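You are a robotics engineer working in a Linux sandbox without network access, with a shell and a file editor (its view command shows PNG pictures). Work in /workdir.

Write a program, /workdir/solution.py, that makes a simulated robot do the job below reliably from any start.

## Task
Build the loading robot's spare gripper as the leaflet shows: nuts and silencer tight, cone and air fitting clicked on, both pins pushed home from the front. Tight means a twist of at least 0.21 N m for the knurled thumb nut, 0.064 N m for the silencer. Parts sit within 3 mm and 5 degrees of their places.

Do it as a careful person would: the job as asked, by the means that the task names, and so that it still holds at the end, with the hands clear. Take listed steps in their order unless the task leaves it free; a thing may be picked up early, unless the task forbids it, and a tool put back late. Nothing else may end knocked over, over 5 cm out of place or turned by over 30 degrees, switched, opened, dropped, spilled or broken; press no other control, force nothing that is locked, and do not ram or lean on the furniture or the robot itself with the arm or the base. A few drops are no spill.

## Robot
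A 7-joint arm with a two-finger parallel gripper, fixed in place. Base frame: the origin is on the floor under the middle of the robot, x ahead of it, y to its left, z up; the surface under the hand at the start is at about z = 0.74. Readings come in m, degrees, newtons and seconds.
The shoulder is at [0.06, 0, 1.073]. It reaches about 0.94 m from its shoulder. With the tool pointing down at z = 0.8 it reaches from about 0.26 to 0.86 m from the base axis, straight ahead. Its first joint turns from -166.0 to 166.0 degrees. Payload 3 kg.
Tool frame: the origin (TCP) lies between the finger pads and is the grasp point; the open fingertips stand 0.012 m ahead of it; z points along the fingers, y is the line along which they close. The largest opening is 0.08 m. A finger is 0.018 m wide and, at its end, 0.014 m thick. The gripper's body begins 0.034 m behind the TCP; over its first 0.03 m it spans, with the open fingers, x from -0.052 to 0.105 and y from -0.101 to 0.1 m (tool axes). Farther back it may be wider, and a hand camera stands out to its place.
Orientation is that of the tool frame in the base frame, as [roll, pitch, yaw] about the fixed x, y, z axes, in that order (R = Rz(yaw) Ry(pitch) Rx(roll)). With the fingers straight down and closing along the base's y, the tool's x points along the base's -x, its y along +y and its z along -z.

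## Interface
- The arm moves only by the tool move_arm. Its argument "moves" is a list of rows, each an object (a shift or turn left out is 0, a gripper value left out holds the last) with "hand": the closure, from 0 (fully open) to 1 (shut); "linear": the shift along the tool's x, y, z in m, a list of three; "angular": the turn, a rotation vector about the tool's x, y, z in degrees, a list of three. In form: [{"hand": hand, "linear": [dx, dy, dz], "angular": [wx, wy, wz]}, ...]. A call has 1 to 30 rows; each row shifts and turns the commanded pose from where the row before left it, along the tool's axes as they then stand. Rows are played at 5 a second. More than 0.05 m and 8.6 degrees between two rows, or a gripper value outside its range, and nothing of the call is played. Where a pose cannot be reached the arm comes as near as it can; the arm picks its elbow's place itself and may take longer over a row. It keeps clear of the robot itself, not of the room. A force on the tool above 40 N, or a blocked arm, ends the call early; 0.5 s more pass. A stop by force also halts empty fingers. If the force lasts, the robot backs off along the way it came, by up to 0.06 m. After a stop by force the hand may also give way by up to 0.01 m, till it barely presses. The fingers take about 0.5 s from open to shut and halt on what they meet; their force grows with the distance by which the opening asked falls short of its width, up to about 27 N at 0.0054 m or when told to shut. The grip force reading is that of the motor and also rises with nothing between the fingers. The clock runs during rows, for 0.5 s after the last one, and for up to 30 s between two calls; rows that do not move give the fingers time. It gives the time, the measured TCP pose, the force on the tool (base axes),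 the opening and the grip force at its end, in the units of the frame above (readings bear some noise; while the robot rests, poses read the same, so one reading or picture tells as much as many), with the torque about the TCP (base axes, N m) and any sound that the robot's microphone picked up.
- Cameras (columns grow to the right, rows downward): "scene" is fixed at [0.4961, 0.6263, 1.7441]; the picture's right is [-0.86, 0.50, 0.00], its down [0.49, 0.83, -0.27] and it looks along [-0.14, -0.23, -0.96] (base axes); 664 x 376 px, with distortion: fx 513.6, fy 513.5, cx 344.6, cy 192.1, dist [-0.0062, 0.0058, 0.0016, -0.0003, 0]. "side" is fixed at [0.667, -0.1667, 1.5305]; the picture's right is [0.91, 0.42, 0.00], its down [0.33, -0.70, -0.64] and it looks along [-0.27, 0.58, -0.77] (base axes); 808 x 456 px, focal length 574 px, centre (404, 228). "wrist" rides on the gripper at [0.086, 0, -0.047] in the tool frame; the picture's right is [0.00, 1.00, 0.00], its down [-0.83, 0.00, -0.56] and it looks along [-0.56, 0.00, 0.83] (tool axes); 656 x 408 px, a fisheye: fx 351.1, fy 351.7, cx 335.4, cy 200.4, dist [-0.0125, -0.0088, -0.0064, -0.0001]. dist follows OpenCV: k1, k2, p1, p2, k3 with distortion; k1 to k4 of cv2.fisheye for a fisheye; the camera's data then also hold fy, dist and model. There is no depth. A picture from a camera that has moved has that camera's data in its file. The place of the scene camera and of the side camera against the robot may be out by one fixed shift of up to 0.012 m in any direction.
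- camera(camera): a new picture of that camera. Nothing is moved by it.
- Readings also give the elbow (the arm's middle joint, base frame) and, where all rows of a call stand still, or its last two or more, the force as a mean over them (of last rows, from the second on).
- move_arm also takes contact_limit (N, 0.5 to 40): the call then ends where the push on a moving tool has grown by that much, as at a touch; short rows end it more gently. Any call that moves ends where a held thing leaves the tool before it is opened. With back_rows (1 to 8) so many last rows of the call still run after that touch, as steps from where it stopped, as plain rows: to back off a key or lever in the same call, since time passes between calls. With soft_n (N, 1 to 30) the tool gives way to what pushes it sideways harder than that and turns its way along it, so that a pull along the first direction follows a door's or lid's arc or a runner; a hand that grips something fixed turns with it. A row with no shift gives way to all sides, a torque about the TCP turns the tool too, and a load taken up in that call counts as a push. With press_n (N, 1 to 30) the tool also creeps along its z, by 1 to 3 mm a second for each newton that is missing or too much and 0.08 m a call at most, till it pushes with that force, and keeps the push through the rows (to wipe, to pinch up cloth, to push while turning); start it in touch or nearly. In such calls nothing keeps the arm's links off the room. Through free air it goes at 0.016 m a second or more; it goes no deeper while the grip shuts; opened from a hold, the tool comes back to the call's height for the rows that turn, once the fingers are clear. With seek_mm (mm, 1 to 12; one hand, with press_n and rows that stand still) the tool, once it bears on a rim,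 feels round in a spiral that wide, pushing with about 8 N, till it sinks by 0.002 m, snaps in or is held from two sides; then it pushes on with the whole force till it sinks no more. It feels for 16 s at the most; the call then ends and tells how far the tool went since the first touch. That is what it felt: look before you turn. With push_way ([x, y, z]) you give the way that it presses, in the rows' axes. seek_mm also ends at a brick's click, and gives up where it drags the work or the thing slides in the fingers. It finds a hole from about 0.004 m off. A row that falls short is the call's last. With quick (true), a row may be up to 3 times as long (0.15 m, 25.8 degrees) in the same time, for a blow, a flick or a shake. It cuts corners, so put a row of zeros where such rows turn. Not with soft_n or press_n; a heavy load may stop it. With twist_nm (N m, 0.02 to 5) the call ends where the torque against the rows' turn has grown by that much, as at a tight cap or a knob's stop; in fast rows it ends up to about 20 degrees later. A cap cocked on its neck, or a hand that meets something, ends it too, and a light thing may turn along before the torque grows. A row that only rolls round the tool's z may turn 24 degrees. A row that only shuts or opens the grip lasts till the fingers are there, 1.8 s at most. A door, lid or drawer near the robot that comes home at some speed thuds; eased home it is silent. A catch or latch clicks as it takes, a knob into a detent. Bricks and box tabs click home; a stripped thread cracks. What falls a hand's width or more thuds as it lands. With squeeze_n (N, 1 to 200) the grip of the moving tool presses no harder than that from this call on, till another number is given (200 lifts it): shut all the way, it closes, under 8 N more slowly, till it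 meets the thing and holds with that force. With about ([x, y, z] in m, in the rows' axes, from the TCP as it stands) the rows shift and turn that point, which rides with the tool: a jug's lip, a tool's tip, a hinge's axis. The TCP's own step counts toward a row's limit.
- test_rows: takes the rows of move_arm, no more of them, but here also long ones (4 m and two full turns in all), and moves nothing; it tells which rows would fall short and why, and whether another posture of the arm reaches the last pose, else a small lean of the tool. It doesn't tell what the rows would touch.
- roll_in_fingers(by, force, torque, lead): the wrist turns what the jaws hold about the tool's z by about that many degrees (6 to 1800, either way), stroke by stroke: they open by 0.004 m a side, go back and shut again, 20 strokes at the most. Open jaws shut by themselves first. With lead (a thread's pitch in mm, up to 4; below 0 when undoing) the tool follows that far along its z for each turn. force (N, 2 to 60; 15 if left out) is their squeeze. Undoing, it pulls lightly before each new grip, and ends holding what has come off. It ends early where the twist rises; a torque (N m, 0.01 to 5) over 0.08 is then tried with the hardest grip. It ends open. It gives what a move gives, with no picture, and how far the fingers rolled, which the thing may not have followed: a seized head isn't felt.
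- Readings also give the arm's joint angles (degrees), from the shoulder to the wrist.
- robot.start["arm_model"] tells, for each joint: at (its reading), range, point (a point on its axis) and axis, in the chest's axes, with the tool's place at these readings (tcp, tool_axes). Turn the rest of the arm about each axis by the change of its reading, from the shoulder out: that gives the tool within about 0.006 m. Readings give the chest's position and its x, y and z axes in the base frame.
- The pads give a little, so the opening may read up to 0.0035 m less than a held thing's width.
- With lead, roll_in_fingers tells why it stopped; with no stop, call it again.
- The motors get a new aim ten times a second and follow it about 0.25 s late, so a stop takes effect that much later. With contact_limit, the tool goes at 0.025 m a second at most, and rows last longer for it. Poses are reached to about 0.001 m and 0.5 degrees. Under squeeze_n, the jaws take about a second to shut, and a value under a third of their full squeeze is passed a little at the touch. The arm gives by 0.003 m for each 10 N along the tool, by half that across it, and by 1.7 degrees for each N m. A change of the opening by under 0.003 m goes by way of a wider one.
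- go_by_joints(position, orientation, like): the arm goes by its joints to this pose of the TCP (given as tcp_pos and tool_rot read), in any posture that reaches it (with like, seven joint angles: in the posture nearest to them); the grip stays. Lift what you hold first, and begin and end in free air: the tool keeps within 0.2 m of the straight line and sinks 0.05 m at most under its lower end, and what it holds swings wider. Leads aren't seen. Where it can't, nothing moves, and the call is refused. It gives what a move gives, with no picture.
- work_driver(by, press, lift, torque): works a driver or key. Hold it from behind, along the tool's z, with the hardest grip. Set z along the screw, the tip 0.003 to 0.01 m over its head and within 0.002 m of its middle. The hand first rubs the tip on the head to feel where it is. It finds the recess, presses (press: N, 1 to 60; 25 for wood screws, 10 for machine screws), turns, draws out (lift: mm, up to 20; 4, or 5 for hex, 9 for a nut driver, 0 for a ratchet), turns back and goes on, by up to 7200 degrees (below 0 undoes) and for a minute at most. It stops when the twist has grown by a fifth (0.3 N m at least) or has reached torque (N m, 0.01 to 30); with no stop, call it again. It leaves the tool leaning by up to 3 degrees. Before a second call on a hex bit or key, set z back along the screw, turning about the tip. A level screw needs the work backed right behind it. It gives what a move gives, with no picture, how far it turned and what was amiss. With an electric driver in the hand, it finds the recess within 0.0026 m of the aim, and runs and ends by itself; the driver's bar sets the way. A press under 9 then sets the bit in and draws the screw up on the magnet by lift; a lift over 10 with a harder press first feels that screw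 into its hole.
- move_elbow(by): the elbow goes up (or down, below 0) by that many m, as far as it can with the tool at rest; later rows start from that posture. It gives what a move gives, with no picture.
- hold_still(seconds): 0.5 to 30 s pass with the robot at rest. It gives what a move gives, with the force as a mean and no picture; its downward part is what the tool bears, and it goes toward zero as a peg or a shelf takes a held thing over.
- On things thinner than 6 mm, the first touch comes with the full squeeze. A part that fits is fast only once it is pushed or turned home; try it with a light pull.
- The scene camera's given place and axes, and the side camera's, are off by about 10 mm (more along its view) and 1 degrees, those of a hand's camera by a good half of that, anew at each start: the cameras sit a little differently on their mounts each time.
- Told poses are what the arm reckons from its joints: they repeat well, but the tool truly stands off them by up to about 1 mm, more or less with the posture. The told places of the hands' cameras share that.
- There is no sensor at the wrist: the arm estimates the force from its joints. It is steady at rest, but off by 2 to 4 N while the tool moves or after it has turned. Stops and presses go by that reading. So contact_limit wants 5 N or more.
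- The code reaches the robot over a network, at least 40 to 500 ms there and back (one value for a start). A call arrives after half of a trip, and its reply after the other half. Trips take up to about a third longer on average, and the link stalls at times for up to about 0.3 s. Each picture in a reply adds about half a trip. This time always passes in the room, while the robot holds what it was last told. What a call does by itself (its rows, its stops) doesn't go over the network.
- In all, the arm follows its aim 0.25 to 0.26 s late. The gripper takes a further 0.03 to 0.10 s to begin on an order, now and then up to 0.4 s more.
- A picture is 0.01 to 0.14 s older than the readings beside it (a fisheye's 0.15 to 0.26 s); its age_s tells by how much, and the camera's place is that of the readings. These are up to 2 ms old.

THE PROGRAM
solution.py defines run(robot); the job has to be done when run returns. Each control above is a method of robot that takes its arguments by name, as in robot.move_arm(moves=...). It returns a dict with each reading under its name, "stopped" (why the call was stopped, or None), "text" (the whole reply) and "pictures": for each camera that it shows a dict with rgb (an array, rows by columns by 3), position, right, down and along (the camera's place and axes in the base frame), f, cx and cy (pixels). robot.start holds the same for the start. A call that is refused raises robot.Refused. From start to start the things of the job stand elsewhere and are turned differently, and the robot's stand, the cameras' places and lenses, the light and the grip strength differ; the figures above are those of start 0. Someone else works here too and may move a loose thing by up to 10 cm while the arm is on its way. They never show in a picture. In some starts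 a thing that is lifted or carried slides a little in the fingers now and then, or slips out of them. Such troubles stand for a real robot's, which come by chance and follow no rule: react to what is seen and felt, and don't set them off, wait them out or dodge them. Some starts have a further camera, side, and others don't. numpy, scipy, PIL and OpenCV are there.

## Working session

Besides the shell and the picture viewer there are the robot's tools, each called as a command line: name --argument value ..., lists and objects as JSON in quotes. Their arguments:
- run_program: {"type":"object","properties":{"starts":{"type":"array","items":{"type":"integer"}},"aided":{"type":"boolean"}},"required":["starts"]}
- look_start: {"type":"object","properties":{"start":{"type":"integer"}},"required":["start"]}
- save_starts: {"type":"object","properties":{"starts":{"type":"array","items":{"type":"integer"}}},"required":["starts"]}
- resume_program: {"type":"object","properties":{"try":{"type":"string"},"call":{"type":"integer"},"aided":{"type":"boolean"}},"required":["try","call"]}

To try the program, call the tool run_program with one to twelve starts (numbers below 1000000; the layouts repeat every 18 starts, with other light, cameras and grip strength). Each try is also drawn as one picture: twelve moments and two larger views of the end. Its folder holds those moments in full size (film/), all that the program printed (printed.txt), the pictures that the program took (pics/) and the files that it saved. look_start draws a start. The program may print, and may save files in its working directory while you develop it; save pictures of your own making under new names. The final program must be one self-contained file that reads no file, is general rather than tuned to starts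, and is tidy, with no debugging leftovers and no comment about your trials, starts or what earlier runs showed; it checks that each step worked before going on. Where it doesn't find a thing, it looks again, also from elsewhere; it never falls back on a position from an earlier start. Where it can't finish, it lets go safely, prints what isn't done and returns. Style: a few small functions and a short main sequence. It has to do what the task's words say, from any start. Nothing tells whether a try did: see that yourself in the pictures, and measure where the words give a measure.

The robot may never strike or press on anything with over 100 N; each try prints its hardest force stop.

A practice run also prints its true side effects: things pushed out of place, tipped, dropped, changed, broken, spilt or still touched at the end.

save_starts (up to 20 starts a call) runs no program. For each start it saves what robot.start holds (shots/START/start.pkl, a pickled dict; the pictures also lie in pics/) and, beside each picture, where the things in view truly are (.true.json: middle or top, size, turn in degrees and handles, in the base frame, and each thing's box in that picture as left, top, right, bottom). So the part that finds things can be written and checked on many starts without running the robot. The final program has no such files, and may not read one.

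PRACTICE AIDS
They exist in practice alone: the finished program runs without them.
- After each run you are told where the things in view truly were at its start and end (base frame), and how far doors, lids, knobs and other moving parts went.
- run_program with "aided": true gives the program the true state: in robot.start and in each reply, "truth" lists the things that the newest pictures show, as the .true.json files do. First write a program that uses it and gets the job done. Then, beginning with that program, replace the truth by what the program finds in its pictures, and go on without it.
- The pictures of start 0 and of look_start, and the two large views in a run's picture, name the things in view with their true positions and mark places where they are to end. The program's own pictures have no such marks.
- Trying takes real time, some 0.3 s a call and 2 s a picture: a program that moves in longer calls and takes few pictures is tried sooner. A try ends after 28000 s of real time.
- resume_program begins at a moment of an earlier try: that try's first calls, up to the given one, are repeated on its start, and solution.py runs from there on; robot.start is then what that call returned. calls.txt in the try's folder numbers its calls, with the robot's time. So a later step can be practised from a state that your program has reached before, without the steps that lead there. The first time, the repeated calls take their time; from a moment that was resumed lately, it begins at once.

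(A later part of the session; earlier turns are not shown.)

```bash
cd /workdir; cat src/j_handle.py src/k_build.py
```

```text
# ---------------------------------------------------------------- handling a part

class Load:
    """A part that the hand took at a pose; held is its pose in the tool's frame, and it may hang lower by sag."""

    def __init__(self, kind, taken_at, held, width):
        self.kind, self.shape, self.taken_at = kind, SHAPES[kind], taken_at
        self.held, self.width, self.sag = held, width, 12.0

    def hand_for(self, pose):
        return pose @ inv(self.held)


def ends_of(cell, step, pose):
    """The poses to which a part may be brought for a step from a pose.

    A silencer rests with its top lowest, and the hand cannot lean far enough to bring it quite upright at once.
    """
    askew = turn(*np.cross(pose[2, :3], Z) * 7 * (step.kind == 'silencer'))
    return [end @ askew for end in alike(step.kind, cell.base @ step.seat @ shift(z=step.short))]


def plan_for(cell, thing, ends, depth, grips=holds):
    """The cheapest plan that the arm can carry out and whose grip has not failed before, or None."""
    options = (plan for plan in plans(thing, ends, depth, cell.obstacles(thing), cell.floor, grips)
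               if all(norm(gap(T, plan.hand)) > 14 for T in cell.failed_grips))
    for plan in itertools.islice(options, 6):
        mouth, last = [plan.end @ shift(z=by) @ inv(plan.held) for by in (depth + 10, 0)]
        over = raised(plan.hand, cell.floor + 180)
        if cell.arm.reaches(over, plan.hand, over, raised(mouth, cell.floor + 180), mouth, last):
            return plan


def moved_to(thing, spot, yaw):
    """The pose of a thing that is turned about the vertical and set on a spot of the bench."""
    pose = turn(z=yaw) @ shift(*-thing.middle) @ thing.pose
    return shift(*spot - Z * carry(pose, thing.shape.corners)[:, 2].min()) @ pose


def turned_on(thing, spot):
    return [moved_to(thing, spot, yaw) for yaw in range(0, 360, 30)]


def cheapest(cell, thing, pose, ends, depth):
    """The cheapest plan for a thing if it had a pose, without asking the arm; of endless cost if there is none."""
    options = plans(Thing(thing.kind, pose), ends, depth, cell.obstacles(thing), cell.floor)
    return next(options, Plan(np.inf, hand_at(thing.middle, bearing(thing.middle)), *[None] * 4))


def likely_plan(cell, thing, pose, step):
    return cheapest(cell, thing, pose, ends_of(cell, step, pose), step.depth - step.short)


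def level_rest(thing):
    """The pose in which a thing lies on its side, on the same one as now if it does."""
    level = [pose for pose in rests(thing.kind) if abs(pose[2, 2]) < 0.3]
    return min(level, key=lambda pose: abs(abs(pose[2, 0]) - abs(thing.pose[2, 0])))


def handiest(thing, poses, plan_from):
    """Those of the poses from which the next move is easiest, each in all its turns."""
    costs = np.array([plan_from(pose).cost for pose in poses])
    return [end for pose in itertools.compress(poses, costs < costs.min() + 2) for end in alike(thing.kind, pose)]


def better_poses(cell, thing, step, spot, again):
    """Sets of poses on a spot from which a part can be taken for its step, or at least be stood up."""
    lying, standing = [turned_on(Thing(thing.kind, rest), spot) for rest in (level_rest(thing), rests(thing.kind)[0])]
    choices = [standing, lying] if again or stands(thing) else [lying, standing]
    for poses in [lying] if thing.pose[2, 2] < -0.5 or step.kind == 'pin' else choices:
        yield handiest(thing, poses, lambda pose: likely_plan(cell, thing, pose, step))
    ends = [shift(z=5) @ end for end in alike(thing.kind, standing[0]) + standing]
    yield handiest(thing, lying, lambda pose: cheapest(cell, thing, pose, ends, 0))
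    if thing.pose[2, 2] < -0.5:
        yield [end for pose in lying for end in alike(thing.kind, pose)]


def way_down(cell, thing, choices, grips=holds):
    """A plan to set a thing down in one of the first set of poses that will do, as low as the fingers allow."""
    options = (plan_for(cell, thing, shift(z=over) @ ends, 0, grips)
               for ends in filter(len, choices) for over in (1, 5, 9, 13, 18))
    return next(filter(None, options), None)


def way_aside(cell, thing, grips=holds):
    return way_down(cell, thing, (turned_on(thing, spot) for spot in cell.free_spots(thing)), grips)


def in_the_way(cell, thing):
    """The loose parts without which the fingers could get at a thing."""
    for other in sorted(cell.loose, key=lambda other: norm(other.middle - thing.middle))[1:4]:
        if any(plans(thing, [shift(z=200) @ thing.pose], 0, cell.obstacles(thing, other), cell.floor, pinches)):
            yield other


def detour(cell, thing, step, moves):
    """What to move first, and how: the thing to a better pose or a freer place, or else a part out of its way."""
    aside, spots = way_aside(cell, thing), np.roll(list(cell.free_spots(thing)), -moves, 0)
    choices = (poses for spot in spots for poses in better_poses(cell, thing, step, spot, again=moves > 0))
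    better = aside and way_down(cell, thing, choices)
    plan = better or aside or way_aside(cell, thing, pinches)
    if plan:
        return thing, plan
    for other in in_the_way(cell, thing):
        plan = way_aside(cell, other)
        if plan and look_closely(cell, other, plan.hand, 0.6) and (plan := way_aside(cell, other)):
            return other, plan
    cell.failed_grips.clear()
    raise Trouble(f'the fingers cannot get at the {thing.kind}')


def look_closely(cell, thing, hand, least):
    """Looks at a loose part from over where the hand is to take it and updates its pose; False if it seems gone."""
    view = cell.look_from(hand_at(within(hand[:3, 3], 310, 765) + 55 * Z, yaw_of(hand)))
    view = view.among(cell.loose + cell.built, thing.middle)
    fits = [at_rest([view], guess, cell.floor) for guess in (thing, closer([view], thing, 6))]
    seen = max(fits, key=lambda fitted: fitted.score)
    thing.pose, moved = seen.pose, norm(seen.middle - thing.middle)
    return seen.score > (least if moved < 2.5 else max(least, 0.55))


def either_way(thing):
    """The thing's pose; for one whose ends are alike, its poses with either end as its top that do not point down."""
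    if thing.kind in EITHER_END_UP:
        return [pose for pose in (thing.pose, thing.pose @ thing.shape.flip) if pose[2, 2] > -0.5]
    return [thing.pose]


def locate(cell, step):
    """The loose part that is easiest to take for a step, freshly looked at. In doubt, it is searched for anew."""
    for _ in range(4):
        older = list(cell.loose)
        cell.search(step.kind)
        options = [(likely_plan(cell, thing, pose, step), thing, pose)
                   for thing in cell.loose if thing.kind == step.kind for pose in either_way(thing)]
        if options:
            plan, thing, thing.pose = min(options, key=lambda option: option[0].cost)
            if not look_closely(cell, thing, plan.hand, 0.6 if thing in older else 0.35):
                cell.forget(thing)
            if cell.lost_at is None:
                return thing
    raise Trouble(f'the {step.kind} is not to be found')


def approach(cell, thing, plan):
    """Brings the open fingers down round a part, which from then on is no longer sure to be where it was."""
    arm, over = cell.arm, shift(*25 * way_out(thing.pose @ inv(plan.held))) @ plan.hand
    if abs(gap(arm.pose, over)[3:]).max() > 3 or norm((arm.pose - over)[:2, 3]) > 6:
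        cell.go(over)
    cell.forget(thing)
    arm.grip(plan.width + SLACK)
    arm.move(raised(over, arm.pose[2, 3]))
    if arm.feel(over, plan.hand, step=5):
        arm.settle(plan.hand)
    elif arm.pose[2, 3] - plan.hand[2, 3] < 4:
        arm.move(shift(z=2) @ arm.pose)
    else:
        raise Trouble(f'the fingers met something over the {thing.kind}')


def grasp(cell, thing, plan):
    """Takes hold of a part. A mere pinch is gentle, and may turn the part till it is narrower."""
    arm, (squeeze, least) = cell.arm, (12, EMPTY) if plan.grips is pinches else (200, plan.width - 4)
    cell.failed_grips.append(plan.hand)
    approach(cell, thing, plan)
    for _ in range(2):
        off = gap(arm.pose, plan.hand) * [1, 0, 1, 0, 1, 0]
        if arm.grip(0, squeeze) and arm.move(arm.pose, rest=2) and least < arm.opening < plan.width + 1.8:
            cell.load, cell.lost_at = Load(thing.kind, plan.hand, nudge(off) @ plan.held, plan.width), None
            cell.failed_grips.clear()
            return
        arm.grip(plan.width + SLACK)
        arm.move(shift(z=1.5) @ arm.pose)
    raise Trouble(f'the fingers did not close on the {thing.kind}')


def slid(view, hand, load):
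    """Fits of a load that may have slid or tipped a little in the fingers."""
    axis = (hand @ load.held)[:3, 2]
    slides = [by * axis for by in (0, -5, 5, -10, 10, -15, -20)] + [-by * Z for by in (5, 10) if axis[2] < 0.9]
    for slide, pitch in itertools.product(slides, (0, -8, 8)):
        guess = Thing(load.kind, shift(*slide) @ hand @ turn(y=pitch) @ load.held)
        seen = refined([view], guess, hand, [1.5, 0.2, 2, 0.3, 4, 0.3], by_colour=0.25)
        yield Thing(load.kind, seen.pose, seen.score - 0.004 * (norm(slide) + abs(pitch)) - 0.04 * slide.any())


def swung(view, hand, load):
    """Fits of a load that its weight may have swung far down between the fingers."""
    mass = carry(load.held, load.shape.mass)
    for pitch, x, z in itertools.product(range(-90, 91, 10), (-4, 0, 4), (-4, 0, 4, 9)):
        if carry(turn(y=pitch), mass)[2] > mass[2] + 3:
            guess = Thing(load.kind, hand @ shift(x, 0, z) @ turn(y=pitch) @ load.held)
            seen = refined([view], guess, hand, [2, 0.5, 2, 2, 5, 2], by_colour=0.25)
            yield Thing(load.kind, seen.pose, seen.score - 0.12)


def regard(cell):
    """Looks how the load sits in the fingers now; False if it cannot be made out."""
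    view, hand, load = cell.look(), cell.arm.pose, cell.load
    best = max(slid(view, hand, load), key=lambda thing: thing.score)
    if best.score < 0.6:
        best = max([best, *swung(view, hand, load)], key=lambda thing: thing.score)
    if best.score > 0.33:
        load.held = inv(hand) @ best.pose
    else:
        load.sag = max(norm(carry(load.held, load.shape.corners), axis=1))
    return best.score > 0.42


def has_swung(cell, pose):
    """Whether the load has swung well out of the turn of a pose."""
    return norm(gap(cell.arm.pose @ cell.load.held, pose)[3:]) > 12


def bring(cell, pose):
    """Lifts the load out of where it stands and carries it to over a pose."""
    cell.arm.move(shift(z=20) @ cell.arm.pose, step=10)
    cell.check_load()
    cell.go(cell.load.hand_for(pose))


def release(cell, way):
    """Opens the fingers and draws them off the load along a way."""
    arm, load = cell.arm, cell.load
    arm.grip(load.width + (6 if load.kind == 'nut' else SLACK))
    cell.load, clear = None, shift(*way * 28) @ arm.pose
    if not arm.move(clear, step=10):
        arm.move(clear, step=10)


def set_down(cell, pose):
    """Puts the load on the bench in a pose, or as it hangs if it has swung. What may roll is searched for anew."""
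    arm, load = cell.arm, cell.load
    bring(cell, shift(z=20) @ pose)
    regard(cell)
    if has_swung(cell, pose):
        pose = moved_to(Thing(load.kind, arm.pose @ load.held), np.r_[pose[:2, 3], cell.floor + 1], 0)
    arm.move(raised(load.hand_for(pose), arm.pose[2, 3]))
    if not arm.feel(load.hand_for(pose), step=4):
        arm.move(shift(z=1.5) @ arm.pose)
    cell.check_load()
    release(cell, Z)
    cell.loose.append(Thing(load.kind, pose))
    if load.kind not in FLAT_SIDED:
        cell.forget(cell.loose[-1])


def put_aside(cell):
    """Sets the load down on a free spot, with the hand leaning as when it took it, or else not at all."""
    load = cell.load
    for hand, over in itertools.product((load.taken_at, DOWN), (1, 5, 10, 20)):
        thing = Thing(load.kind, hand @ load.held)
        ends = [end for spot in cell.free_spots(thing) for end in turned_on(thing, spot + over * Z)]
        cost, end = best_end(load.held, load.width, ends, 0, cell.obstacles(), cell.floor)
        if cost < 30:
            return set_down(cell, end)
    raise Trouble(f'there is no room to put the {load.kind} down')


def fetch(cell, step):
    """Takes up the part for a step, by way of another place if need be. Returns the pose that it is to get to."""
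    for moves in range(6):
        thing = locate(cell, step)
        plan = plan_for(cell, thing, ends_of(cell, step, thing.pose), step.depth - step.short)
        if plan:
            grasp(cell, thing, plan)
            return plan.end @ shift(z=-step.short)
        thing, plan = detour(cell, thing, step, moves)
        grasp(cell, thing, plan)
        set_down(cell, plan.end)
    raise Trouble(f'the {step.kind} cannot be turned upright')


# ---------------------------------------------------------------- fitting a part

def way_left(cell, seat):
    """How far the load still is from its seat."""
    cell.check_load()
    return (inv(seat) @ cell.arm.pose @ cell.load.held)[2, 3]


def push_home(cell, step, seat):
    """Pushes the load on toward its seat, feeling round where it bears on a rim; False if it stays stuck."""
    arm = cell.arm
    for _ in range(3):
        if way_left(cell, seat) > step.short - 2:
            arm.feel(shift(*seat[:3, 2] * (step.short - 3 - way_left(cell, seat))) @ arm.pose)
        if way_left(cell, seat) < step.snug:
            return True
        arm.press(-seat[:3, 2], 10, seek_mm=3)
    return way_left(cell, seat) < step.snug + 1


def aim(cell, step, seat):
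    """Looks at the load over its seat, from higher up if it is hidden, and leans the hand to suit if it has swung.

    Returns the seat, maybe turned.
    """
    load, ends = cell.load, alike(step.kind, cell.base @ step.seat @ shift(z=step.short))
    for _ in range(4):
        if not regard(cell):
            cell.arm.move(shift(z=30) @ cell.arm.pose, step=15)
            cell.check_load()
            continue
        if not has_swung(cell, seat):
            return seat
        end = best_end(load.held, load.width, ends, step.depth - step.short, cell.obstacles(), cell.floor)[1]
        if end is None:
            break
        seat = end @ shift(z=-step.short)
        cell.go(load.hand_for(seat @ shift(z=step.depth + 8)))
    raise Trouble(f'the {step.kind} does not sit right in the fingers')


def insert(cell, step, seat):
    """Carries the load to the mouth of its place and puts it in. Returns the seat, as it is turned."""
    arm, load, out = cell.arm, cell.load, shift(z=step.depth + 8)
    bring(cell, seat @ out)
    for _ in range(3):
        seat = aim(cell, step, seat)
        hand = load.hand_for(seat @ out)
        if not arm.move(raised(hand, arm.pose[2, 3]), hand, step=15):
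            cell.check_load()
            raise Trouble(f'the {step.kind} does not get to the mouth of its place')
        arm.settle(hand)
        if push_home(cell, step, seat):
            return seat
        arm.move(shift(*seat[:3, 2] * (step.depth + 8 - way_left(cell, seat))) @ arm.pose, step=8)
    if step.kind == 'pad':  # its two ends look alike, so it may be the wrong way up
        load.held = load.held @ load.shape.flip
    raise Trouble(f'the {step.kind} does not go into its place')


def click(cell, seat):
    """Presses the load in; False if it neither clicks nor holds."""
    cell.arm.press(-seat[:3, 2], 15)
    if 'snap' not in cell.arm.sounds:
        cell.arm.press(-seat[:3, 2], 24)
    return 'snap' in cell.arm.sounds or cell.arm.resists_pull()


def swing(cell, step):
    """The hand's pose on a seated screw part from which it has the most room to turn clockwise, and by how much."""
    seat, width = cell.base @ step.seat, GRIPS[step.kind][0][1]
    point, obstacles = carry(seat, [0, 0, THREADS[step.kind].height]), near(cell.obstacles(), seat)
    hands = [hand_at(point, bearing(point) + 45 + roll) for roll in range(135, -136, -5)]
    runs = itertools.groupby(hands, lambda T: crowding(T, width, obstacles, cell.floor) < 7)
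    best = max((list(run) for free, run in runs if free), key=len, default=[])
    if len(best) < 6:
        raise Trouble(f'there is no room to turn the {step.kind}')
    return best[0], 5 * (len(best) - 1)


def start_thread(cell, step, angle):
    """Turns the load into its thread under a light push, and tries with a light pull whether it has caught."""
    arm = cell.arm
    for _ in range(3):
        start, axis = arm.pose, shift(*(arm.pose @ cell.load.held)[:3, 3])
        arm.press(-Z, 5, axis @ turn(z=-angle) @ inv(axis) @ start)
        if arm.resists_pull():
            return
        arm.move(shift(z=4) @ start)
        cell.check_load()
        arm.press(-Z, 10, seek_mm=3)
    arm.move(shift(z=step.depth + 5) @ arm.pose, step=8)
    raise Trouble(f'the thread of the {step.kind} does not catch')


def stroke(cell, thread, first, angle, **limit):
    """Takes a new grip on a screw part with the hand at first, and turns it on. Returns how far the hand turned."""
    arm = cell.arm
    arm.grip(cell.load.width + 6)
    arm.roll(wrist_roll(arm.pose) - wrist_roll(first))
    arm.move(first)
    if not arm.grip(0, thread.squeeze):
        arm.grip(0, thread.squeeze)
    cell.check_load()
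    arm.roll(angle, **limit)
    return wrist_roll(first) - wrist_roll(arm.pose)


def screw(cell, step, seat):
    """Screws the load down till the fingers slip on it; False if they then do not feel the twist twice."""
    thread, (first, angle) = THREADS[step.kind], swing(cell, step)
    left = step.short if way_left(cell, seat) > step.short - 2 else max(way_left(cell, seat), 0) + 0.5
    start_thread(cell, step, min(angle, wrist_roll(cell.arm.pose) - wrist_roll(first) + angle))
    while left > -0.8 * PITCH:
        left -= PITCH * max(stroke(cell, thread, shift(z=max(left, 0)) @ first, angle), 10) / 360
    stops = (int(stroke(cell, thread, first, angle, twist_nm=thread.twist) < angle - 5) for _ in range(6))
    return 2 in itertools.accumulate(stops)


def fasten(cell, step, seat):
    """Makes the inserted load fast in the way that it needs; False if that is still to do."""
    if step.kind in THREADS:
        return lean(cell.arm.pose) < 8 and screw(cell, step, seat)
    if step.kind in CLICKING:
        return click(cell, seat)
    if step.kind != 'spring':
        cell.arm.press(-seat[:3, 2], 13)
    return True


def inspect(cell, step, aside):
    """Looks at a step's place from the front, or from aside of that.

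    Returns how far the part stands off its seat, or None if it is not there. The spring is only looked for.
    """
    seat, sunk = cell.base @ step.seat, step.kind == 'spring'
    top = carry(seat, [0, 0, SHAPES[step.kind].corners[:, 2].max() - 10])
    view = cell.look_from(looking_at(top, 140, heading(cell.base[:3, 1]) + aside, 0 if sunk else 20))
    view = view.among(cell.built, top)
    seen = [refined([view], Thing(step.kind, seat @ shift(z=by)), seat, [0.7, 0.7, 2, 0.7, 0.7, 0.7], (4, 2.5, 1.5))
            for by in np.arange(0, step.depth + 3, 4.0)]
    best = max(seen, key=lambda thing: thing.score + 0.08 * (thing is seen[0]))
    if best.score > 0.35:
        return 0 if sunk else (inv(seat) @ best.pose)[2, 3]


def take_hold(cell, step, proud):
    """Grips a part that stands in its place but is not home yet, and pushes it on. Returns its seat."""
    thing = Thing(step.kind, cell.base @ step.seat @ shift(z=proud))
    plan = plan_for(cell, thing, ends_of(cell, step, thing.pose), step.depth - step.short)
    if plan is None:
        raise Trouble(f'the fingers cannot get at the {step.kind} in its place')
    if step.kind in THREADS:
        hand = shift(z=proud) @ swing(cell, step)[0]
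        plan = plan._replace(hand=hand, held=inv(hand) @ thing.pose)
    grasp(cell, thing, plan)
    push_home(cell, step, cell.base @ step.seat)
    return cell.base @ step.seat


def let_go(cell, step):
    """Leaves the load, if there is one, in its place if it has got there, and else on the bench."""
    cell.check_load()
    if cell.load:
        seat = cell.base @ step.seat
        *aside, left = (inv(seat) @ cell.arm.pose @ cell.load.held)[:3, 3]
        if norm(aside) < 10 and left < step.depth:
            release(cell, seat[:3, 2])
        else:
            put_aside(cell)


def knocked_off(cell):
    """How many of the parts that were last put on, and only rest there, have gone; they no longer count as built."""
    for count, step in enumerate(STEPS[:len(cell.built) - 1][::-1]):
        last = cell.built.pop()
        if step.kind in FASTENED or any(inspect(cell, step, aside) is not None for aside in (-25, 25, 0)):
            cell.built.append(last)
            return count


def put_in(cell, step):
    """Fetches the part for a step and inserts it. Returns its seat."""
    seat = fetch(cell, step)
    if step.kind in THREADS and lean(cell.load.hand_for(seat)) < 8:
        seat = seat @ turn(z=wrist_roll(swing(cell, step)[0]) - wrist_roll(cell.load.hand_for(seat)))
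    return insert(cell, step, seat)


def build(cell, step):
    """Does one step of the leaflet, over again till it is seen to have worked or an earlier one is seen undone."""
    cell.arm.sounds, fast = '', step.kind not in FASTENED
    for attempt in range(10):
        try:
            let_go(cell, step)
            proud = inspect(cell, step, (-25, 0, 25)[attempt % 3]) if attempt else None
            if fast and proud is not None and proud < (1.5 if step.kind in THREADS else 2.3):
                cell.built.append(Thing(step.kind, cell.base @ step.seat))
                return
            if attempt and proud is None and knocked_off(cell):
                return
            fast = fasten(cell, step, put_in(cell, step) if proud is None else take_hold(cell, step, proud))
        except (Trouble, cell.arm.robot.Refused) as trouble:
            print(f'Trying again: {trouble}.')
    let_go(cell, step)
    raise Trouble(f'the {step.kind} is not in its place')


def withdraw(arm):
    """Takes the hand clear; what it may still hold is first lowered till it bears."""
    if arm.holds:
        arm.feel(shift(z=BENCH_GUESS - arm.pose[2, 3]) @ arm.pose, step=4)
    arm.grip(arm.opening + SLACK)
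    arm.move(raised(arm.pose, BENCH_GUESS + 300))


def run(robot):
    arm, to_do = Arm(robot), STEPS
    try:
        cell = Cell(arm)
        for _ in range(2 * len(STEPS)):
            if to_do:
                build(cell, to_do[0])
                to_do = STEPS[len(cell.built) - 1:]
    except (Trouble, robot.Refused) as trouble:
        print(f'Stopped: {trouble}.')
    print(f'Not fitted: {", ".join(step.kind for step in to_do)}.' if to_do else 'The gripper is built.')
    withdraw(arm)
```

```bash
cd /workdir; cat src/d_arm.py src/i_cell.py src/g_steps.py src/b_parts.py
```

```text
# ---------------------------------------------------------------- the arm

DOWN = turn(y=180)
CAMERA = shift(85.85, 0, -47.35) @ turn(y=-34.2) @ turn(z=90)
SHOULDER = np.array([60.0, 0.0, 1073.0])
BENCH_GUESS = 740.0
FULL_OPENING = 80.0
EMPTY = 3.5  # an opening under which the fingers hold nothing
GIVE = 0.33  # how far the arm yields to each newton


def finger_corners(opening, margin=0.0):
    """The corners of the convex pieces of both fingers, in the tool's frame."""
    sections = ((12, 9, 0, 11), (-12, 9, 0, 15), (-36, 11, 2, 27))
    return [np.array([(sx * (x + margin), side * (opening / 2 + y), z + margin) for z, x, inner, outer in piece
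                      for sx in SIDES for y in (inner - margin, outer + margin)])
            for side in SIDES for piece in (sections[:2], sections[1:])]


def hand_at(point, yaw, tilt=0.0):
    """The tool at a point, fingers down, its camera facing yaw; tilt swings the fingers that way."""
    return shift(*point) @ turn(z=yaw) @ turn(y=-tilt) @ DOWN


def looking_at(point, distance, yaw, tilt=0.0):
    T = hand_at(point, yaw, tilt)
    return shift(*(point - carry(T @ CAMERA, [0, 0, distance]))) @ T


def raised(T, z):
    return shift(z=max(z - T[2, 3], 0)) @ T


def bearing(point):
    return heading(point - SHOULDER)


def out_at(azimuth, radius, z):
    return carry(shift(*SHOULDER[:2]) @ turn(z=azimuth), [radius, 0, z])


def within(point, nearest, farthest):
    """The point, moved toward or away from the robot into a ring round it."""
    return out_at(bearing(point), np.clip(norm((point - SHOULDER)[:2]), nearest, farthest), point[2])


def wrist_roll(T):
    """How far the hand is turned from the middle of the last joint's range."""
    return wrap(heading((T[1, 1] - T[0, 0], -T[1, 0] - T[0, 1])) - bearing(T[:3, 3]) - 45)


def yaw_of(T):
    return wrist_roll(T) + bearing(T[:3, 3]) + 45


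def between(A, B, step, swing):
    """Poses on the straight way from A to B, turning the way round that the wrist allows."""
    ends = [np.r_[T[:3, 3], yaw_of(T), gap(turn(z=yaw_of(T)), T @ DOWN)[3:]] for T in (A, B)]
    way = ends[1] - ends[0]
    n = max(1, int(np.ceil(max(norm(way[:3]) / step, norm(way[3:]) / swing))))
    return [shift(*v[:3]) @ turn(z=v[3]) @ turn(*v[4:]) @ DOWN for v in np.linspace(*ends, n + 1)[1:]]


def rows_through(start, targets, step=48.0, swing=8.2):
    poses = [start]
    for target in targets:
        poses += between(poses[-1], target, step, swing)
    gaps = [gap(A, B) for A, B in zip(poses, poses[1:])]
    return [{'linear': (g[:3] / 1000).tolist(), 'angular': g[3:].tolist()} for g in gaps]


class Arm:
    """Moves the tool by absolute poses and keeps the latest readings."""

    def __init__(self, robot):
        self.robot, self.mount, self.mat = robot, np.eye(4), np.array([120.0, 135.0, 115.0])
        self.sounds = ''
        self.read(robot.start)

    def read(self, reply):
        """Takes in a reply; True if its call ran to the end."""
        self.pose = frame(Rotation.from_euler('xyz', reply['tool_rot'], degrees=True).as_matrix(),
                          np.array(reply['tcp_pos']) * 1000)
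        self.opening, self.joints = reply['gripper_width'] * 1000, reply['joint angles']
        self.holds = reply['grip_force'] > 10 and self.opening > EMPTY
        self.force = np.array(reply.get('mean force', reply['wrist_force']))
        self.sounds += ''.join(line for line in reply.get('text', '').split('\n') if line.startswith('heard'))
        return not reply.get('stopped')

    def play(self, rows, **options):
        """False if something ended the rows early."""
        return all(self.read(self.robot.move_arm(moves=rows[first:first + 30], **options))
                   for first in range(0, len(rows), 30))

    def move(self, *targets, step=48.0, rest=1, **options):
        """Goes through the targets; False if it did not get to the last one."""
        done = self.play(rows_through(self.pose, targets, step) + [{}] * rest, **options)
        return done and abs(gap(self.pose, targets[-1])).max() < 8

    def roll(self, angle, **options):
        """Turns the tool about its own z."""
        count = int(abs(angle) // 23) + 1
        return self.play([{'angular': [0, 0, angle / count]}] * count, **options)

    def feel(self, *targets, step=2.0):
        """Goes slowly through the targets; False if it touched something on the way."""
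        return self.move(*targets, step=step, contact_limit=6 if step < 3 else 8)

    def press(self, way, force, *targets, **options):
        """Pushes along a way in the base frame, through the targets if any, and then eases off."""
        rows = rows_through(self.pose, targets) or [{}] * 7
        self.play(rows, press_n=force, push_way=(way @ self.pose[:3, :3]).round(4).tolist(), **options)
        self.move(shift(*way * min(self.force @ way, 0) * GIVE) @ self.pose)

    def settle(self, target):
        """Takes out what the last move left of the way to the target."""
        for _ in range(2):
            if abs(target - self.pose)[:3, 3].max() > 0.6 or abs(gap(self.pose, target)[3:]).max() > 0.5:
                self.move(target)

    def resists_pull(self):
        """Whether what the fingers hold stays down under a light pull; if it does, the pull is taken off again."""
        before = self.pose[2, 3]
        self.move(shift(z=4) @ self.pose, step=2, rest=2)
        resists = self.pose[2, 3] - before < 2.2
        if resists:
            self.move(shift(z=-4) @ self.pose, step=2)
        return resists

    def straighten(self, target):
        """If the elbow has strayed sideways, brings it back on a way high over the bench toward the target."""
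        if abs(self.joints[2]) > 22:
            azimuth, height = bearing(target[:3, 3]), BENCH_GUESS + 340
            self.move(raised(self.pose, height))
            pose = hand_at(out_at(azimuth, 480, height), yaw_of(target))
            angles = Rotation.from_matrix(pose[:3, :3]).as_euler('xyz', degrees=True)
            with contextlib.suppress(self.robot.Refused):
                self.read(self.robot.go_by_joints(position=(pose[:3, 3] / 1000).tolist(), orientation=angles.tolist(),
                                                  like=[azimuth, -10, 0, 131, 0, 59, -45 - wrist_roll(pose)]))

    def travel(self, target, height):
        """Up to the height, across and down to the target."""
        self.straighten(target)
        if not self.move(raised(self.pose, height), raised(target, height), target):
            raise Trouble('the arm did not get to where it was sent')

    def reaches(self, *targets):
        try:
            reply = self.robot.test_rows(moves=rows_through(self.pose, targets, 400.0, 45.0))
        except self.robot.Refused:
            return False
        return 'would fall short: row' not in reply['text']

    def grip(self, opening, squeeze=200):
        """Sets the fingers' opening; False if a force stopped them."""
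        return self.play([{'hand': float(np.clip(1 - opening / FULL_OPENING, 0, 1))}], squeeze_n=squeeze)

    def view(self, picture, opening):
        return View(picture, opening, self.mount, self.mat)

    def look(self):
        view = self.view(self.robot.camera(camera='wrist')['pictures']['wrist'], self.opening)
        self.pose = view.told @ inv(CAMERA)
        return view


# ---------------------------------------------------------------- the bench

# Where in the base's frame to look for what stands round it, and for the parts.
FIXTURES = {'stand': ((180, 350), (0, 150)), 'rack': ((140, 300), (-200, -50)), 'leaflet': ((-200, 200), (80, 340))}
WORKPLACE = (-480, 460), (-270, 330)


def relief(points, cell=5.0, margin=25.0):
    """A function that gives the height of the highest of the points within margin of a place."""
    low = points[:, :2].min(0) - 2 * margin
    heights = np.zeros(((points[:, :2].max(0) + 2 * margin - low) / cell).astype(int), np.float32)
    np.maximum.at(heights, tuple(((points[:, :2] - low) / cell).astype(int).T), points[:, 2])
    heights = cv2.dilate(heights, cv2.getStructuringElement(cv2.MORPH_ELLIPSE, (int(2 * margin / cell) + 1,) * 2))
    return lambda at: heights[tuple(np.clip(((at[:, :2] - low) / cell).astype(int), 0, np.array(heights.shape) - 1).T)]


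class Cell:
    """What is known of the bench: the base and what stands round it, the loose parts and the built ones."""

    def __init__(self, arm):
        rough = search_base(arm)
        views = circle_base(arm, rough)
        for pose in overview(rough):
            arm.travel(pose, rough[2, 3] + 200)
            views.append(arm.look())
        self.arm, (self.base, arm.mount) = arm, calibrate(views, rough)
        arm.mat = mat_colour([arm.view(view.picture, view.opening) for view in views], self.base)
        views = [arm.view(view.picture, view.opening) for view in views]
        self.floor = self.base[2, 3] + BENCH
        self.built, self.loose, self.load, self.lost_at = [Thing('base', self.base)], [], None, None
        self.fixtures = [find_fixture(views[5:], kind, self.base, *where) for kind, where in FIXTURES.items()]
        self.asides, self.failed_grips, self.headroom = itertools.cycle((-100, 50, 100, -50, 0)), [], 12.0
        self.take_stock(views, *WORKPLACE)

    def missing(self):
        return Counter(KIT) - Counter(thing.kind for thing in self.built + self.loose)

    def take_stock(self, views, xs, ys, strict=None, strays=()):
        """Looks for the missing parts in a rectangle of the base's frame; of the strict kind, only clear ones count."""
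        points = grid(self.base @ shift(z=BENCH), xs, ys, 3.0)
        found = resting_parts(views, self.missing(), points, self.built[:1] + self.fixtures)
        parts = choose([*found, *strays], self.missing(), self.built + self.loose)
        self.loose += [part for part in parts if part.kind != strict or part.score > 0.66]

    def room(self):
        """Points all through the room in which a part may have come to rest on something or against it."""
        spots = grid(self.base @ shift(z=BENCH), WORKPLACE[0], (-215, 330), 3.5).reshape(-1, 3)
        spots = spots[cKDTree(self.obstacles()[:, :2]).query(spots[:, :2])[0] < 70]
        top = np.maximum(relief(self.obstacles(self.fixtures[-1]))(spots) - self.floor, 0) + 45
        return np.vstack([spots[top > z] + z * Z for z in np.arange(2, 250, 3.5)])

    def search(self, kind):
        """Looks round where a part was last lost; while one of a kind is missing, all over the bench and the base."""
        views = []
        if self.lost_at is not None:
            (x, y, _), self.lost_at = carry(inv(self.base), self.lost_at), None
            for dx, dy in ((-90, 20), (0, -130), (90, 20)):
                views.append(self.look_from(overlook(self.base, x + dx, min(y + dy, 30), -12)))
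            self.take_stock(views, (x - 150, x + 150), (y - 150, y + 150), strict=kind)
        if self.missing()[kind]:
            views += [self.look_from(pose) for pose in overview(self.base, next(self.asides))]
            self.take_stock(views, *WORKPLACE, strict=kind)
        if self.missing()[kind]:
            views += [self.look_from(pose) for pose in all_round(self.base, next(self.asides) / 5)]
            strays = stray_parts(views, kind, self.room(), self.fixtures + self.built + self.loose)
            self.take_stock(views, *WORKPLACE, strays=strays)

    def forget(self, thing):
        self.loose, self.lost_at = [other for other in self.loose if other is not thing], thing.middle

    def look(self):
        view = self.arm.look()
        view.blank_plate(self.base)
        return view

    def look_from(self, pose):
        """Takes a picture from a pose, and forgets the loose parts that have gone from their places."""
        self.arm.straighten(pose)
        self.go(pose)
        view = self.look()
        for thing in filter(view.lacks, self.loose):
            self.forget(thing)
        return view

    def obstacles(self, *but):
        things = [thing for thing in self.fixtures + self.built + self.loose if thing not in but]
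        return np.vstack([carry(thing.pose, thing.shape.skin) for thing in things])

    def lift_needed(self, T, height_at):
        """How far the hand at T must rise till it, its load and the forearm are clear over everything."""
        points = [carry(T, HAND_SKIN), carry(forearm_at(T), FOREARM_SKIN)]
        if self.load:
            points.append(carry(T @ self.load.held, self.load.shape.skin[::5]) - self.load.sag * Z)
        points = np.vstack(points)
        return self.headroom + max(np.maximum(height_at(points), self.floor) - points[:, 2])

    def go(self, target):
        """Takes the hand over all that is in the way to the target, or to as near over it as is safely clear."""
        arm, height_at = self.arm, relief(self.obstacles())
        way = [frame(T[:3, :3], within(T[:3, 3], 310, np.inf)) for T in between(arm.pose, target, 30.0, 8.0)[:-1]]
        way = [arm.pose] + way + [target]
        needs = maximum_filter1d([T[2, 3] + self.lift_needed(T, height_at) for T in way], 3)
        if self.load is None:
            needs[:-1] = np.maximum(needs[:-1], self.floor + 135)
        heights = np.minimum(np.maximum.accumulate(needs), np.maximum.accumulate(needs[::-1])[::-1])
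        way = [raised(T, z) for T, z in zip(way, heights)]
        done = arm.move(way[0], *way)
        self.check_load()
        if not done:
            passed = max(np.argmin([norm(gap(arm.pose, T)) for T in way]), 1)
            arm.move(*way[:passed][::-1])
            self.headroom = min(self.headroom + 12, 48)
            raise Trouble('the arm did not get to where it was sent')

    def check_load(self):
        if self.load and self.arm.opening < EMPTY:
            kind, self.load, self.lost_at = self.load.kind, None, self.arm.pose[:3, 3]
            self.arm.grip(EMPTY + 1)
            raise Trouble(f'the {kind} slipped out of the fingers')

    def free_spots(self, thing):
        """A few places on the bench with room round them, not far from a thing."""
        spots = grid(self.base @ shift(z=BENCH), (-360, 380), (-200, 110), 15.0).reshape(-1, 3)
        room = cKDTree(self.obstacles(thing)[:, :2]).query(spots[:, :2])[0]
        awkward = np.maximum(abs(norm((spots - SHOULDER)[:, :2], axis=1) - 500) - 130, 0)
        merit = np.minimum(room, 85) - 0.05 * norm(spots - thing.middle, axis=1) - 0.3 * awkward
        for _ in range(4):
            yield spots[merit.argmax()]
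            merit[norm(spots - spots[merit.argmax()], axis=1) < 90] = -np.inf


# ---------------------------------------------------------------- the leaflet

# Over its seat, a part begins to go in at depth, is past all rims at snug, and gets to short by a plain push.
Step = namedtuple('Step', 'kind seat depth snug short')
STEPS = [Step('fitting', shift(-PORT_X, PORT_Y, -8.8), 9, 6, 0),
         Step('silencer', shift(PORT_X, PORT_Y, -8.8), 9, 6, 3.3),
         Step('collar', shift(z=0.3), 17.5, 6, 0),
         Step('barrel', shift(z=8.3), 9.5, 3.5, 0),
         Step('piston', shift(z=16.3), 50, 10, 0),
         Step('spring', shift(z=30.3), 98, 52, 42),
         Step('head', shift(z=67.3), 61, 8, 0),
         *[Step('nut', shift(s * STUD_X, 0, 81.3), 9, 8.8, 7.3) for s in SIDES],
         Step('bush', shift(z=69.3), 59, 6, 0),
         Step('cone', shift(z=114.3), 14, 6, 0),
         *[Step('jaw', shift(s * POCKET_X, 0, 81.1), 22, 8, 0) for s in SIDES],
         *[Step('pin', shift(s * POCKET_X, 25.2, 92.3) @ turn(x=90), 48, 6, 0) for s in SIDES],
         *[Step('pad', shift(s * POCKET_X, 0, 136.3), 30, 8, 0) for s in SIDES]]
CLICKING = ('fitting', 'cone')

# The TCP's height on the seated part, the squeeze (N) at which the fingers slip on it, and the twist (N m) to feel.
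Thread = namedtuple('Thread', 'height squeeze twist')
THREADS = {'silencer': Thread(28.5, 20, 0.1), 'nut': Thread(22, 30, 0.25)}
PITCH = 1.25
FASTENED = (*CLICKING, *THREADS)


# ---------------------------------------------------------------- the kit
# A part goes in along its -z. The base's origin is under its boss, on its top face; its front is -y.

def chamfered(colour, x, y, *profile):
    """A bar from its half widths and (inset, height) pairs."""
    return Solid(colour, [(sx * (x - by), sy * (y - by), z) for sx in SIDES for sy in SIDES for by, z in profile])


SIDES = (-1, 1)
BENCH = -32.0
PORT_X, PORT_Y, STUD_X, POCKET_X = 60.0, -54.0, 80.0, 31.0

BASE = Shape(
    [block('grey', (-96, 96), (-72, 36), (-22, 0)), block('grey', (-113.5, 113.5), (-79.5, 48.5), (BENCH, -22)),
     lathe('grey', (18.4, 0), (18.4, 14.5), (15.5, 17.5))]
    + [lathe('grey', (7, 0), (7, 67), at=shift(s * STUD_X)) for s in SIDES]
    + [lathe('grey', (3.9, 67), (3.9, 88.8), (2.5, 90.3), at=shift(s * STUD_X)) for s in SIDES],
    [rim(r, shift(s * PORT_X, PORT_Y)) for s in SIDES for r in (4.3, 9.1, 12.0)])
PLATE = block('white', (-96, 96), (-72, 36), (-1, 0.1))

SHAPES = {
    'fitting': Shape([lathe('brass', (3, 0), (3.9, 1.5), (3.9, 8.8)), lathe('brass', (7.9, 8.8), (7.9, 15.2)),
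                      lathe('black', (7.4, 15.2), (7.4, 31.2)), lathe('blue', (8.5, 31.2), (8.5, 35.6))],
                     [rim(2.8, shift(z=35.6))]),
    'silencer': Shape([lathe('brass', (3, 0), (3.9, 1.5), (3.9, 8.8)), lathe('brass', (8.5, 8.8), (8.5, 20.8)),
                       lathe('bronze', (7.4, 20.8), (6, 37), (4, 39))]),
    'collar': Shape([lathe('black', (25.3, 0), (25.3, 8))], [rim(19, shift(z=8)), rim(19, turn(x=180))]),
    'barrel': Shape([lathe('blue', (23.4, 0), (23.4, 58))], [rim(19, shift(z=58)), rim(19, turn(x=180))], bore=19),
    'piston': Shape([lathe('grey', (16.5, 0), (18.4, 2), (18.4, 14)), lathe('grey', (5.7, 14), (5.7, 110), (3.7, 112))],
                    [girdle(18.4, z) for z in (6.2, 9.4)]),
    'spring': Shape([lathe('red', (10.2, 0.8), (10.2, 31.2))]),
    'head': Shape([block('orange', (-96.2, 96.2), (-22, 22), (0, 13.7))]
                  + [block('orange', (s * 18.5, s * 43.6), (-22, 22), (13.7, 36)) for s in SIDES],
                  [rim(9.4, shift(z=13.7))] + [rim(4.7, shift(s * STUD_X, 0, 13.7)) for s in SIDES]
                  + [rim(3.6, shift(s * POCKET_X, t * 22, 25) @ turn(x=-90 * t)) for s in SIDES for t in SIDES]),
    'nut': Shape([lathe('brass', (9, 0), (9, 7.2)), lathe('brass', (14.1, 7.2), (14.1, 20.6))],
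                 [rim(4.3, shift(z=20.6)), rim(4.3, turn(x=180))]),
    'bush': Shape([lathe('brass', (8.8, 0), (8.8, 12)), lathe('brass', (12.3, 12), (12.3, 37.4))],
                  [rim(6, shift(z=37.4)), rim(6, turn(x=180))]),
    'cone': Shape([lathe('black', (12, 0), (12, 17.7), (5.4, 27.6))]),
    'jaw': Shape([chamfered('grey', 5.9, 11.9, (1, 0), (0, 2), (0, 22.2)),
                  chamfered('grey', 4, 16, (0, 22.2), (0, 81.3), (1.5, 84.2))],
                 [rim(3.5, shift(0, t * 11.9, 11) @ turn(x=-90 * t)) for t in SIDES]),
    'pin': Shape([lathe('grey', (1, 0), (2.9, 4.9), (2.9, 47.9)), lathe('red', (7.5, 47.9), (7.5, 74.4))]),
    'pad': Shape([block('black', (-8.4, 8.4), (-20.4, 20.4), (0, 33.8))]),
    'stand': Shape([block('cream', (-105, 105), (-31.7, 31.7), (0, 4))]
                   + [block('cream', (x - 12, x + 12), (-18, 18), (4, 20)) for x in (-80, -20)]
                   + [lathe('cream', (10.5, 4), (10.5, 15.8), at=shift(x)) for x in (35, 85)]),
    'rack': Shape([block('cream', (-55, 55), (-40, 40), (0, 8))]
                  + [block('cream', (s * 22, s * 38), (19, 28), (8, 13)) for s in SIDES]
                  + [block('cream', (x - 1.5, x + 1.5), (-30, -16), (8, 10.5)) for x in (-37.5, -22.5, 22.5, 37.5)]),
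    'leaflet': Shape([Solid('paper', [(sx * 210, y + 0.55 * up, 0.835 * up)
                                      for sx in SIDES for y in (0, 3) for up in (0, 300)])]),
    'base': Shape(BASE.solids + [PLATE]),
}
KIT = dict(fitting=1, silencer=1, collar=1, barrel=1, piston=1, spring=1, head=1, nut=2, bush=1, cone=1,
           jaw=2, pin=2, pad=2)
FLAT_SIDED = ('head', 'jaw', 'pad')
EITHER_END_UP = ('collar', 'barrel', 'spring')


class Thing:
    def __init__(self, kind, pose, score=1.0):
        self.kind, self.shape, self.pose, self.score = kind, SHAPES[kind], pose, score

    @property
    def middle(self):
        return carry(self.pose, self.shape.middle)

    def overlaps(self, other):
        return other.shape.contains(carry(inv(other.pose) @ self.pose, self.shape.core)).mean() > 0.15
```

```bash
cd /workdir; sed -n 688,780p runs/021_start321/calls.txt | cut -c1-160; cat runs/021_start321/printed.txt | head -40; ls runs/021_start321/pics | grep png | sed -n 1,400p | awk -F_ '$1>680 && $1<790' | tr '\n' ' '
```

```text
688 1242.5 s move_arm
689 1242.9 s camera
690 1252.6 s move_arm
691 1255.2 s go_by_joints
692 1258.7 s move_arm
693 1259.1 s camera
694 1263.0 s test_rows
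695 1264.3 s move_arm
696 1265.6 s move_arm
697 1269.9 s move_arm
698 1271.6 s move_arm
699 1273.0 s move_arm
700 1274.5 s move_arm
701 1278.6 s move_arm
702 1279.0 s camera
703 1282.0 s move_arm
704 1284.6 s move_arm
705 1296.5 s move_arm
706 1297.8 s move_arm
707 1299.4 s move_arm
708 1301.7 s move_arm
709 1302.9 s move_arm
710 1304.2 s move_arm
711 1305.9 s move_arm
712 1308.6 s move_arm
713 1308.9 s camera
714 1311.6 s move_arm
715 1312.0 s camera
716 1316.6 s move_arm
717 1317.0 s camera
718 1318.9 s move_arm
719 1321.3 s go_by_joints
720 1324.2 s move_arm
721 1324.6 s camera
722 1327.7 s move_arm
723 1328.1 s camera
724 1331.4 s move_arm
725 1331.8 s camera
726 1335.1 s move_arm
727 1335.5 s camera
728 1337.4 s move_arm
729 1339.8 s go_by_joints
730 1342.0 s move_arm
731 1342.4 s camera
732 1345.9 s move_arm
733 1346.3 s camera
734 1349.8 s move_arm
735 1350.2 s camera
736 1352.1 s move_arm
737 1354.4 s go_by_joints
738 1357.1 s move_arm
739 1357.5 s camera
740 1362.3 s move_arm
741 1362.6 s camera
742 1365.5 s move_arm
743 1365.9 s camera
744 1367.8 s move_arm
745 1369.6 s go_by_joints
746 1371.9 s move_arm
747 1372.3 s camera
748 1375.4 s move_arm
749 1375.8 s camera
750 1378.9 s move_arm
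751 1379.2 s camera
752 1382.8 s move_arm
753 1383.1 s camera
754 1395.1 s move_arm
755 1395.5 s camera
756 1399.1 s test_rows
757 1401.2 s move_arm
758 1402.2 s move_arm
759 1403.5 s move_arm
760 1405.8 s move_arm
761 1407.1 s move_arm
762 1408.6 s move_arm
763 1410.0 s move_arm
764 1414.8 s move_arm
765 1415.2 s camera
766 1418.3 s move_arm
767 1425.2 s move_arm
768 1427.5 s move_arm
769 1428.8 s move_arm
770 1430.0 s move_arm
771 1431.7 s move_arm
772 1434.6 s move_arm
773 1435.0 s camera
774 1437.1 s move_arm
775 1439.1 s go_by_joints
776 1442.0 s move_arm
777 1442.4 s camera
778 1445.5 s move_arm
779 1445.9 s camera
780 1449.2 s move_arm
Trying again: the pin is not to be found.
Trying again: the pin is not to be found.
Trying again: the pin is not to be found.
Trying again: the pin is not to be found.
Trying again: the pin is not to be found.
Trying again: the pin is not to be found.
Trying again: the pin is not to be found.
Trying again: the pin is not to be found.
Trying again: the pin is not to be found.
Trying again: the pin is not to be found.
Stopped: the pin is not in its place.
Not fitted: pin, pad, pad.
```

```bash
cd /workdir; ls runs/021_start321/pics | grep png | sort -n | tr '\n' ' ' | cut -c1-3000; cat dev/mont.py
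```

```text
000_scene.png 000_side.png 000_wrist.png 005_wrist.png 007_wrist.png 010_wrist.png 012_wrist.png 015_wrist.png 017_wrist.png 020_wrist.png 022_wrist.png 025_wrist.png 027_wrist.png 030_wrist.png 032_wrist.png 035_wrist.png 037_wrist.png 040_wrist.png 043_wrist.png 056_wrist.png 070_wrist.png 072_wrist.png 085_wrist.png 096_wrist.png 222_wrist.png 224_wrist.png 234_wrist.png 243_wrist.png 246_wrist.png 256_wrist.png 265_wrist.png 267_wrist.png 278_wrist.png 287_wrist.png 289_wrist.png 291_wrist.png 293_wrist.png 295_wrist.png 297_wrist.png 308_wrist.png 316_wrist.png 318_wrist.png 327_wrist.png 337_wrist.png 339_wrist.png 349_wrist.png 495_wrist.png 497_wrist.png 506_wrist.png 660_wrist.png 662_wrist.png 673_wrist.png 682_wrist.png 684_wrist.png 693_wrist.png 702_wrist.png 704_wrist.png 714_wrist.png 725_wrist.png 727_wrist.png 737_wrist.png 745_wrist.png 749_wrist.png 759_wrist.png 770_wrist.png 772_wrist.png 774_wrist.png 778_wrist.png 780_wrist.png 782_wrist.png 784_wrist.png 789_wrist.png 791_wrist.png 793_wrist.png 797_wrist.png 799_wrist.png 801_wrist.png 805_wrist.png 807_wrist.png 809_wrist.png 811_wrist.png 813_wrist.png 824_wrist.png 832_wrist.png 836_wrist.png 838_wrist.png 840_wrist.png 842_wrist.png 844_wrist.png 848_wrist.png 850_wrist.png 852_wrist.png 856_wrist.png 858_wrist.png 860_wrist.png 863_wrist.png 867_wrist.png 869_wrist.png 871_wrist.png 873_wrist.png 875_wrist.png 877_wrist.png 879_wrist.png 881_wrist.png 885_wrist.png 887_wrist.png 889_wrist.png 893_wrist.png 895_wrist.png 897_wrist.png 901_wrist.png 903_wrist.png 906_wrist.png 908_wrist.png 910_wrist.png 912_wrist.png 914_wrist.png 916_wrist.png 920_wrist.png 922_wrist.png 924_wrist.png 926_wrist.png 930_wrist.png 932_wrist.png 934_wrist.png 938_wrist.png 940_wrist.png 942_wrist.png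 944_wrist.png 946_wrist.png 948_wrist.png 951_wrist.png 953_wrist.png 955_wrist.png 957_wrist.png 961_wrist.png 963_wrist.png 965_wrist.png 969_wrist.png 971_wrist.png 973_wrist.png 975_wrist.png 977_wrist.png 979_wrist.png 981_wrist.png 983_wrist.png 985_wrist.png 989_wrist.png 991_wrist.png 993_wrist.png 995_wrist.png 998_wrist.png 1000_wrist.png 1002_wrist.png 1004_wrist.png 1006_wrist.png 1008_wrist.png 1010_wrist.png 1012_wrist.png 1014_wrist.png 1016_wrist.png 1018_wrist.png 1020_wrist.png 1024_wrist.png 1026_wrist.png 1028_wrist.png 1030_wrist.png 1032_wrist.png 1034_wrist.png 1036_wrist.png 1040_wrist.png 1042_wrist.png 1044_wrist.png 1046_wrist.png 1049_wrist.png 1051_wrist.png 1053_wrist.png 1055_wrist.png 1057_wrist.png 1059_wrist.png 1063_wrist.png 1065_wrist.png 1067_wrist.png 1069_wrist.png 1073_wrist.png 1075_wrist.png 1077_wrist.png 1081_wrist.png 1083_wrist.png 1085_wrist.png 1087_wrist.png 1089_wrist.png 1091_wrist.png 1093_wrist.png 1095_wrist.png 1100_wrist.png 1102_wrist.png 1104_wrist.png 1106_wrist.png 1110_wrist.png 1112_wrist.png 1114_wrist.png 1118_wrist.png 1120_wrist.png 1122_wrist.png 1124_wrist.png 1126_wrist.png 1128_wrist.png 1132_wrist.png 1134_wrist.png 113
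import sys, cv2, numpy as np
def mont(files, out, cols=2, w=None, scale=None):
    ims=[cv2.imread(f) if isinstance(f,str) else f for f in files]
    if w: ims=[cv2.resize(i,(w,int(i.shape[0]*w/i.shape[1])),interpolation=cv2.INTER_AREA if w<i.shape[1] else cv2.INTER_CUBIC) for i in ims]
    if scale: ims=[cv2.resize(i,None,fx=scale,fy=scale,interpolation=cv2.INTER_CUBIC) for i in ims]
    H=max(i.shape[0] for i in ims); W=max(i.shape[1] for i in ims)
    rows=(len(ims)+cols-1)//cols
    o=np.zeros((rows*H,cols*W,3),np.uint8)
    for k,i in enumerate(ims):
        o[k//cols*H:k//cols*H+i.shape[0],k%cols*W:k%cols*W+i.shape[1]]=i
    cv2.imwrite(out,o)
if __name__=='__main__':
    mont(sys.argv[3:],sys.argv[1],int(sys.argv[2]))
```

```bash
cd /workdir; P=runs/021_start321/pics; python3 dev/mont.py /tmp/a.png 2 $P/745_wrist.png $P/749_wrist.png $P/759_wrist.png $P/770_wrist.png $P/772_wrist.png $P/774_wrist.png
```

```text
(no output)
```

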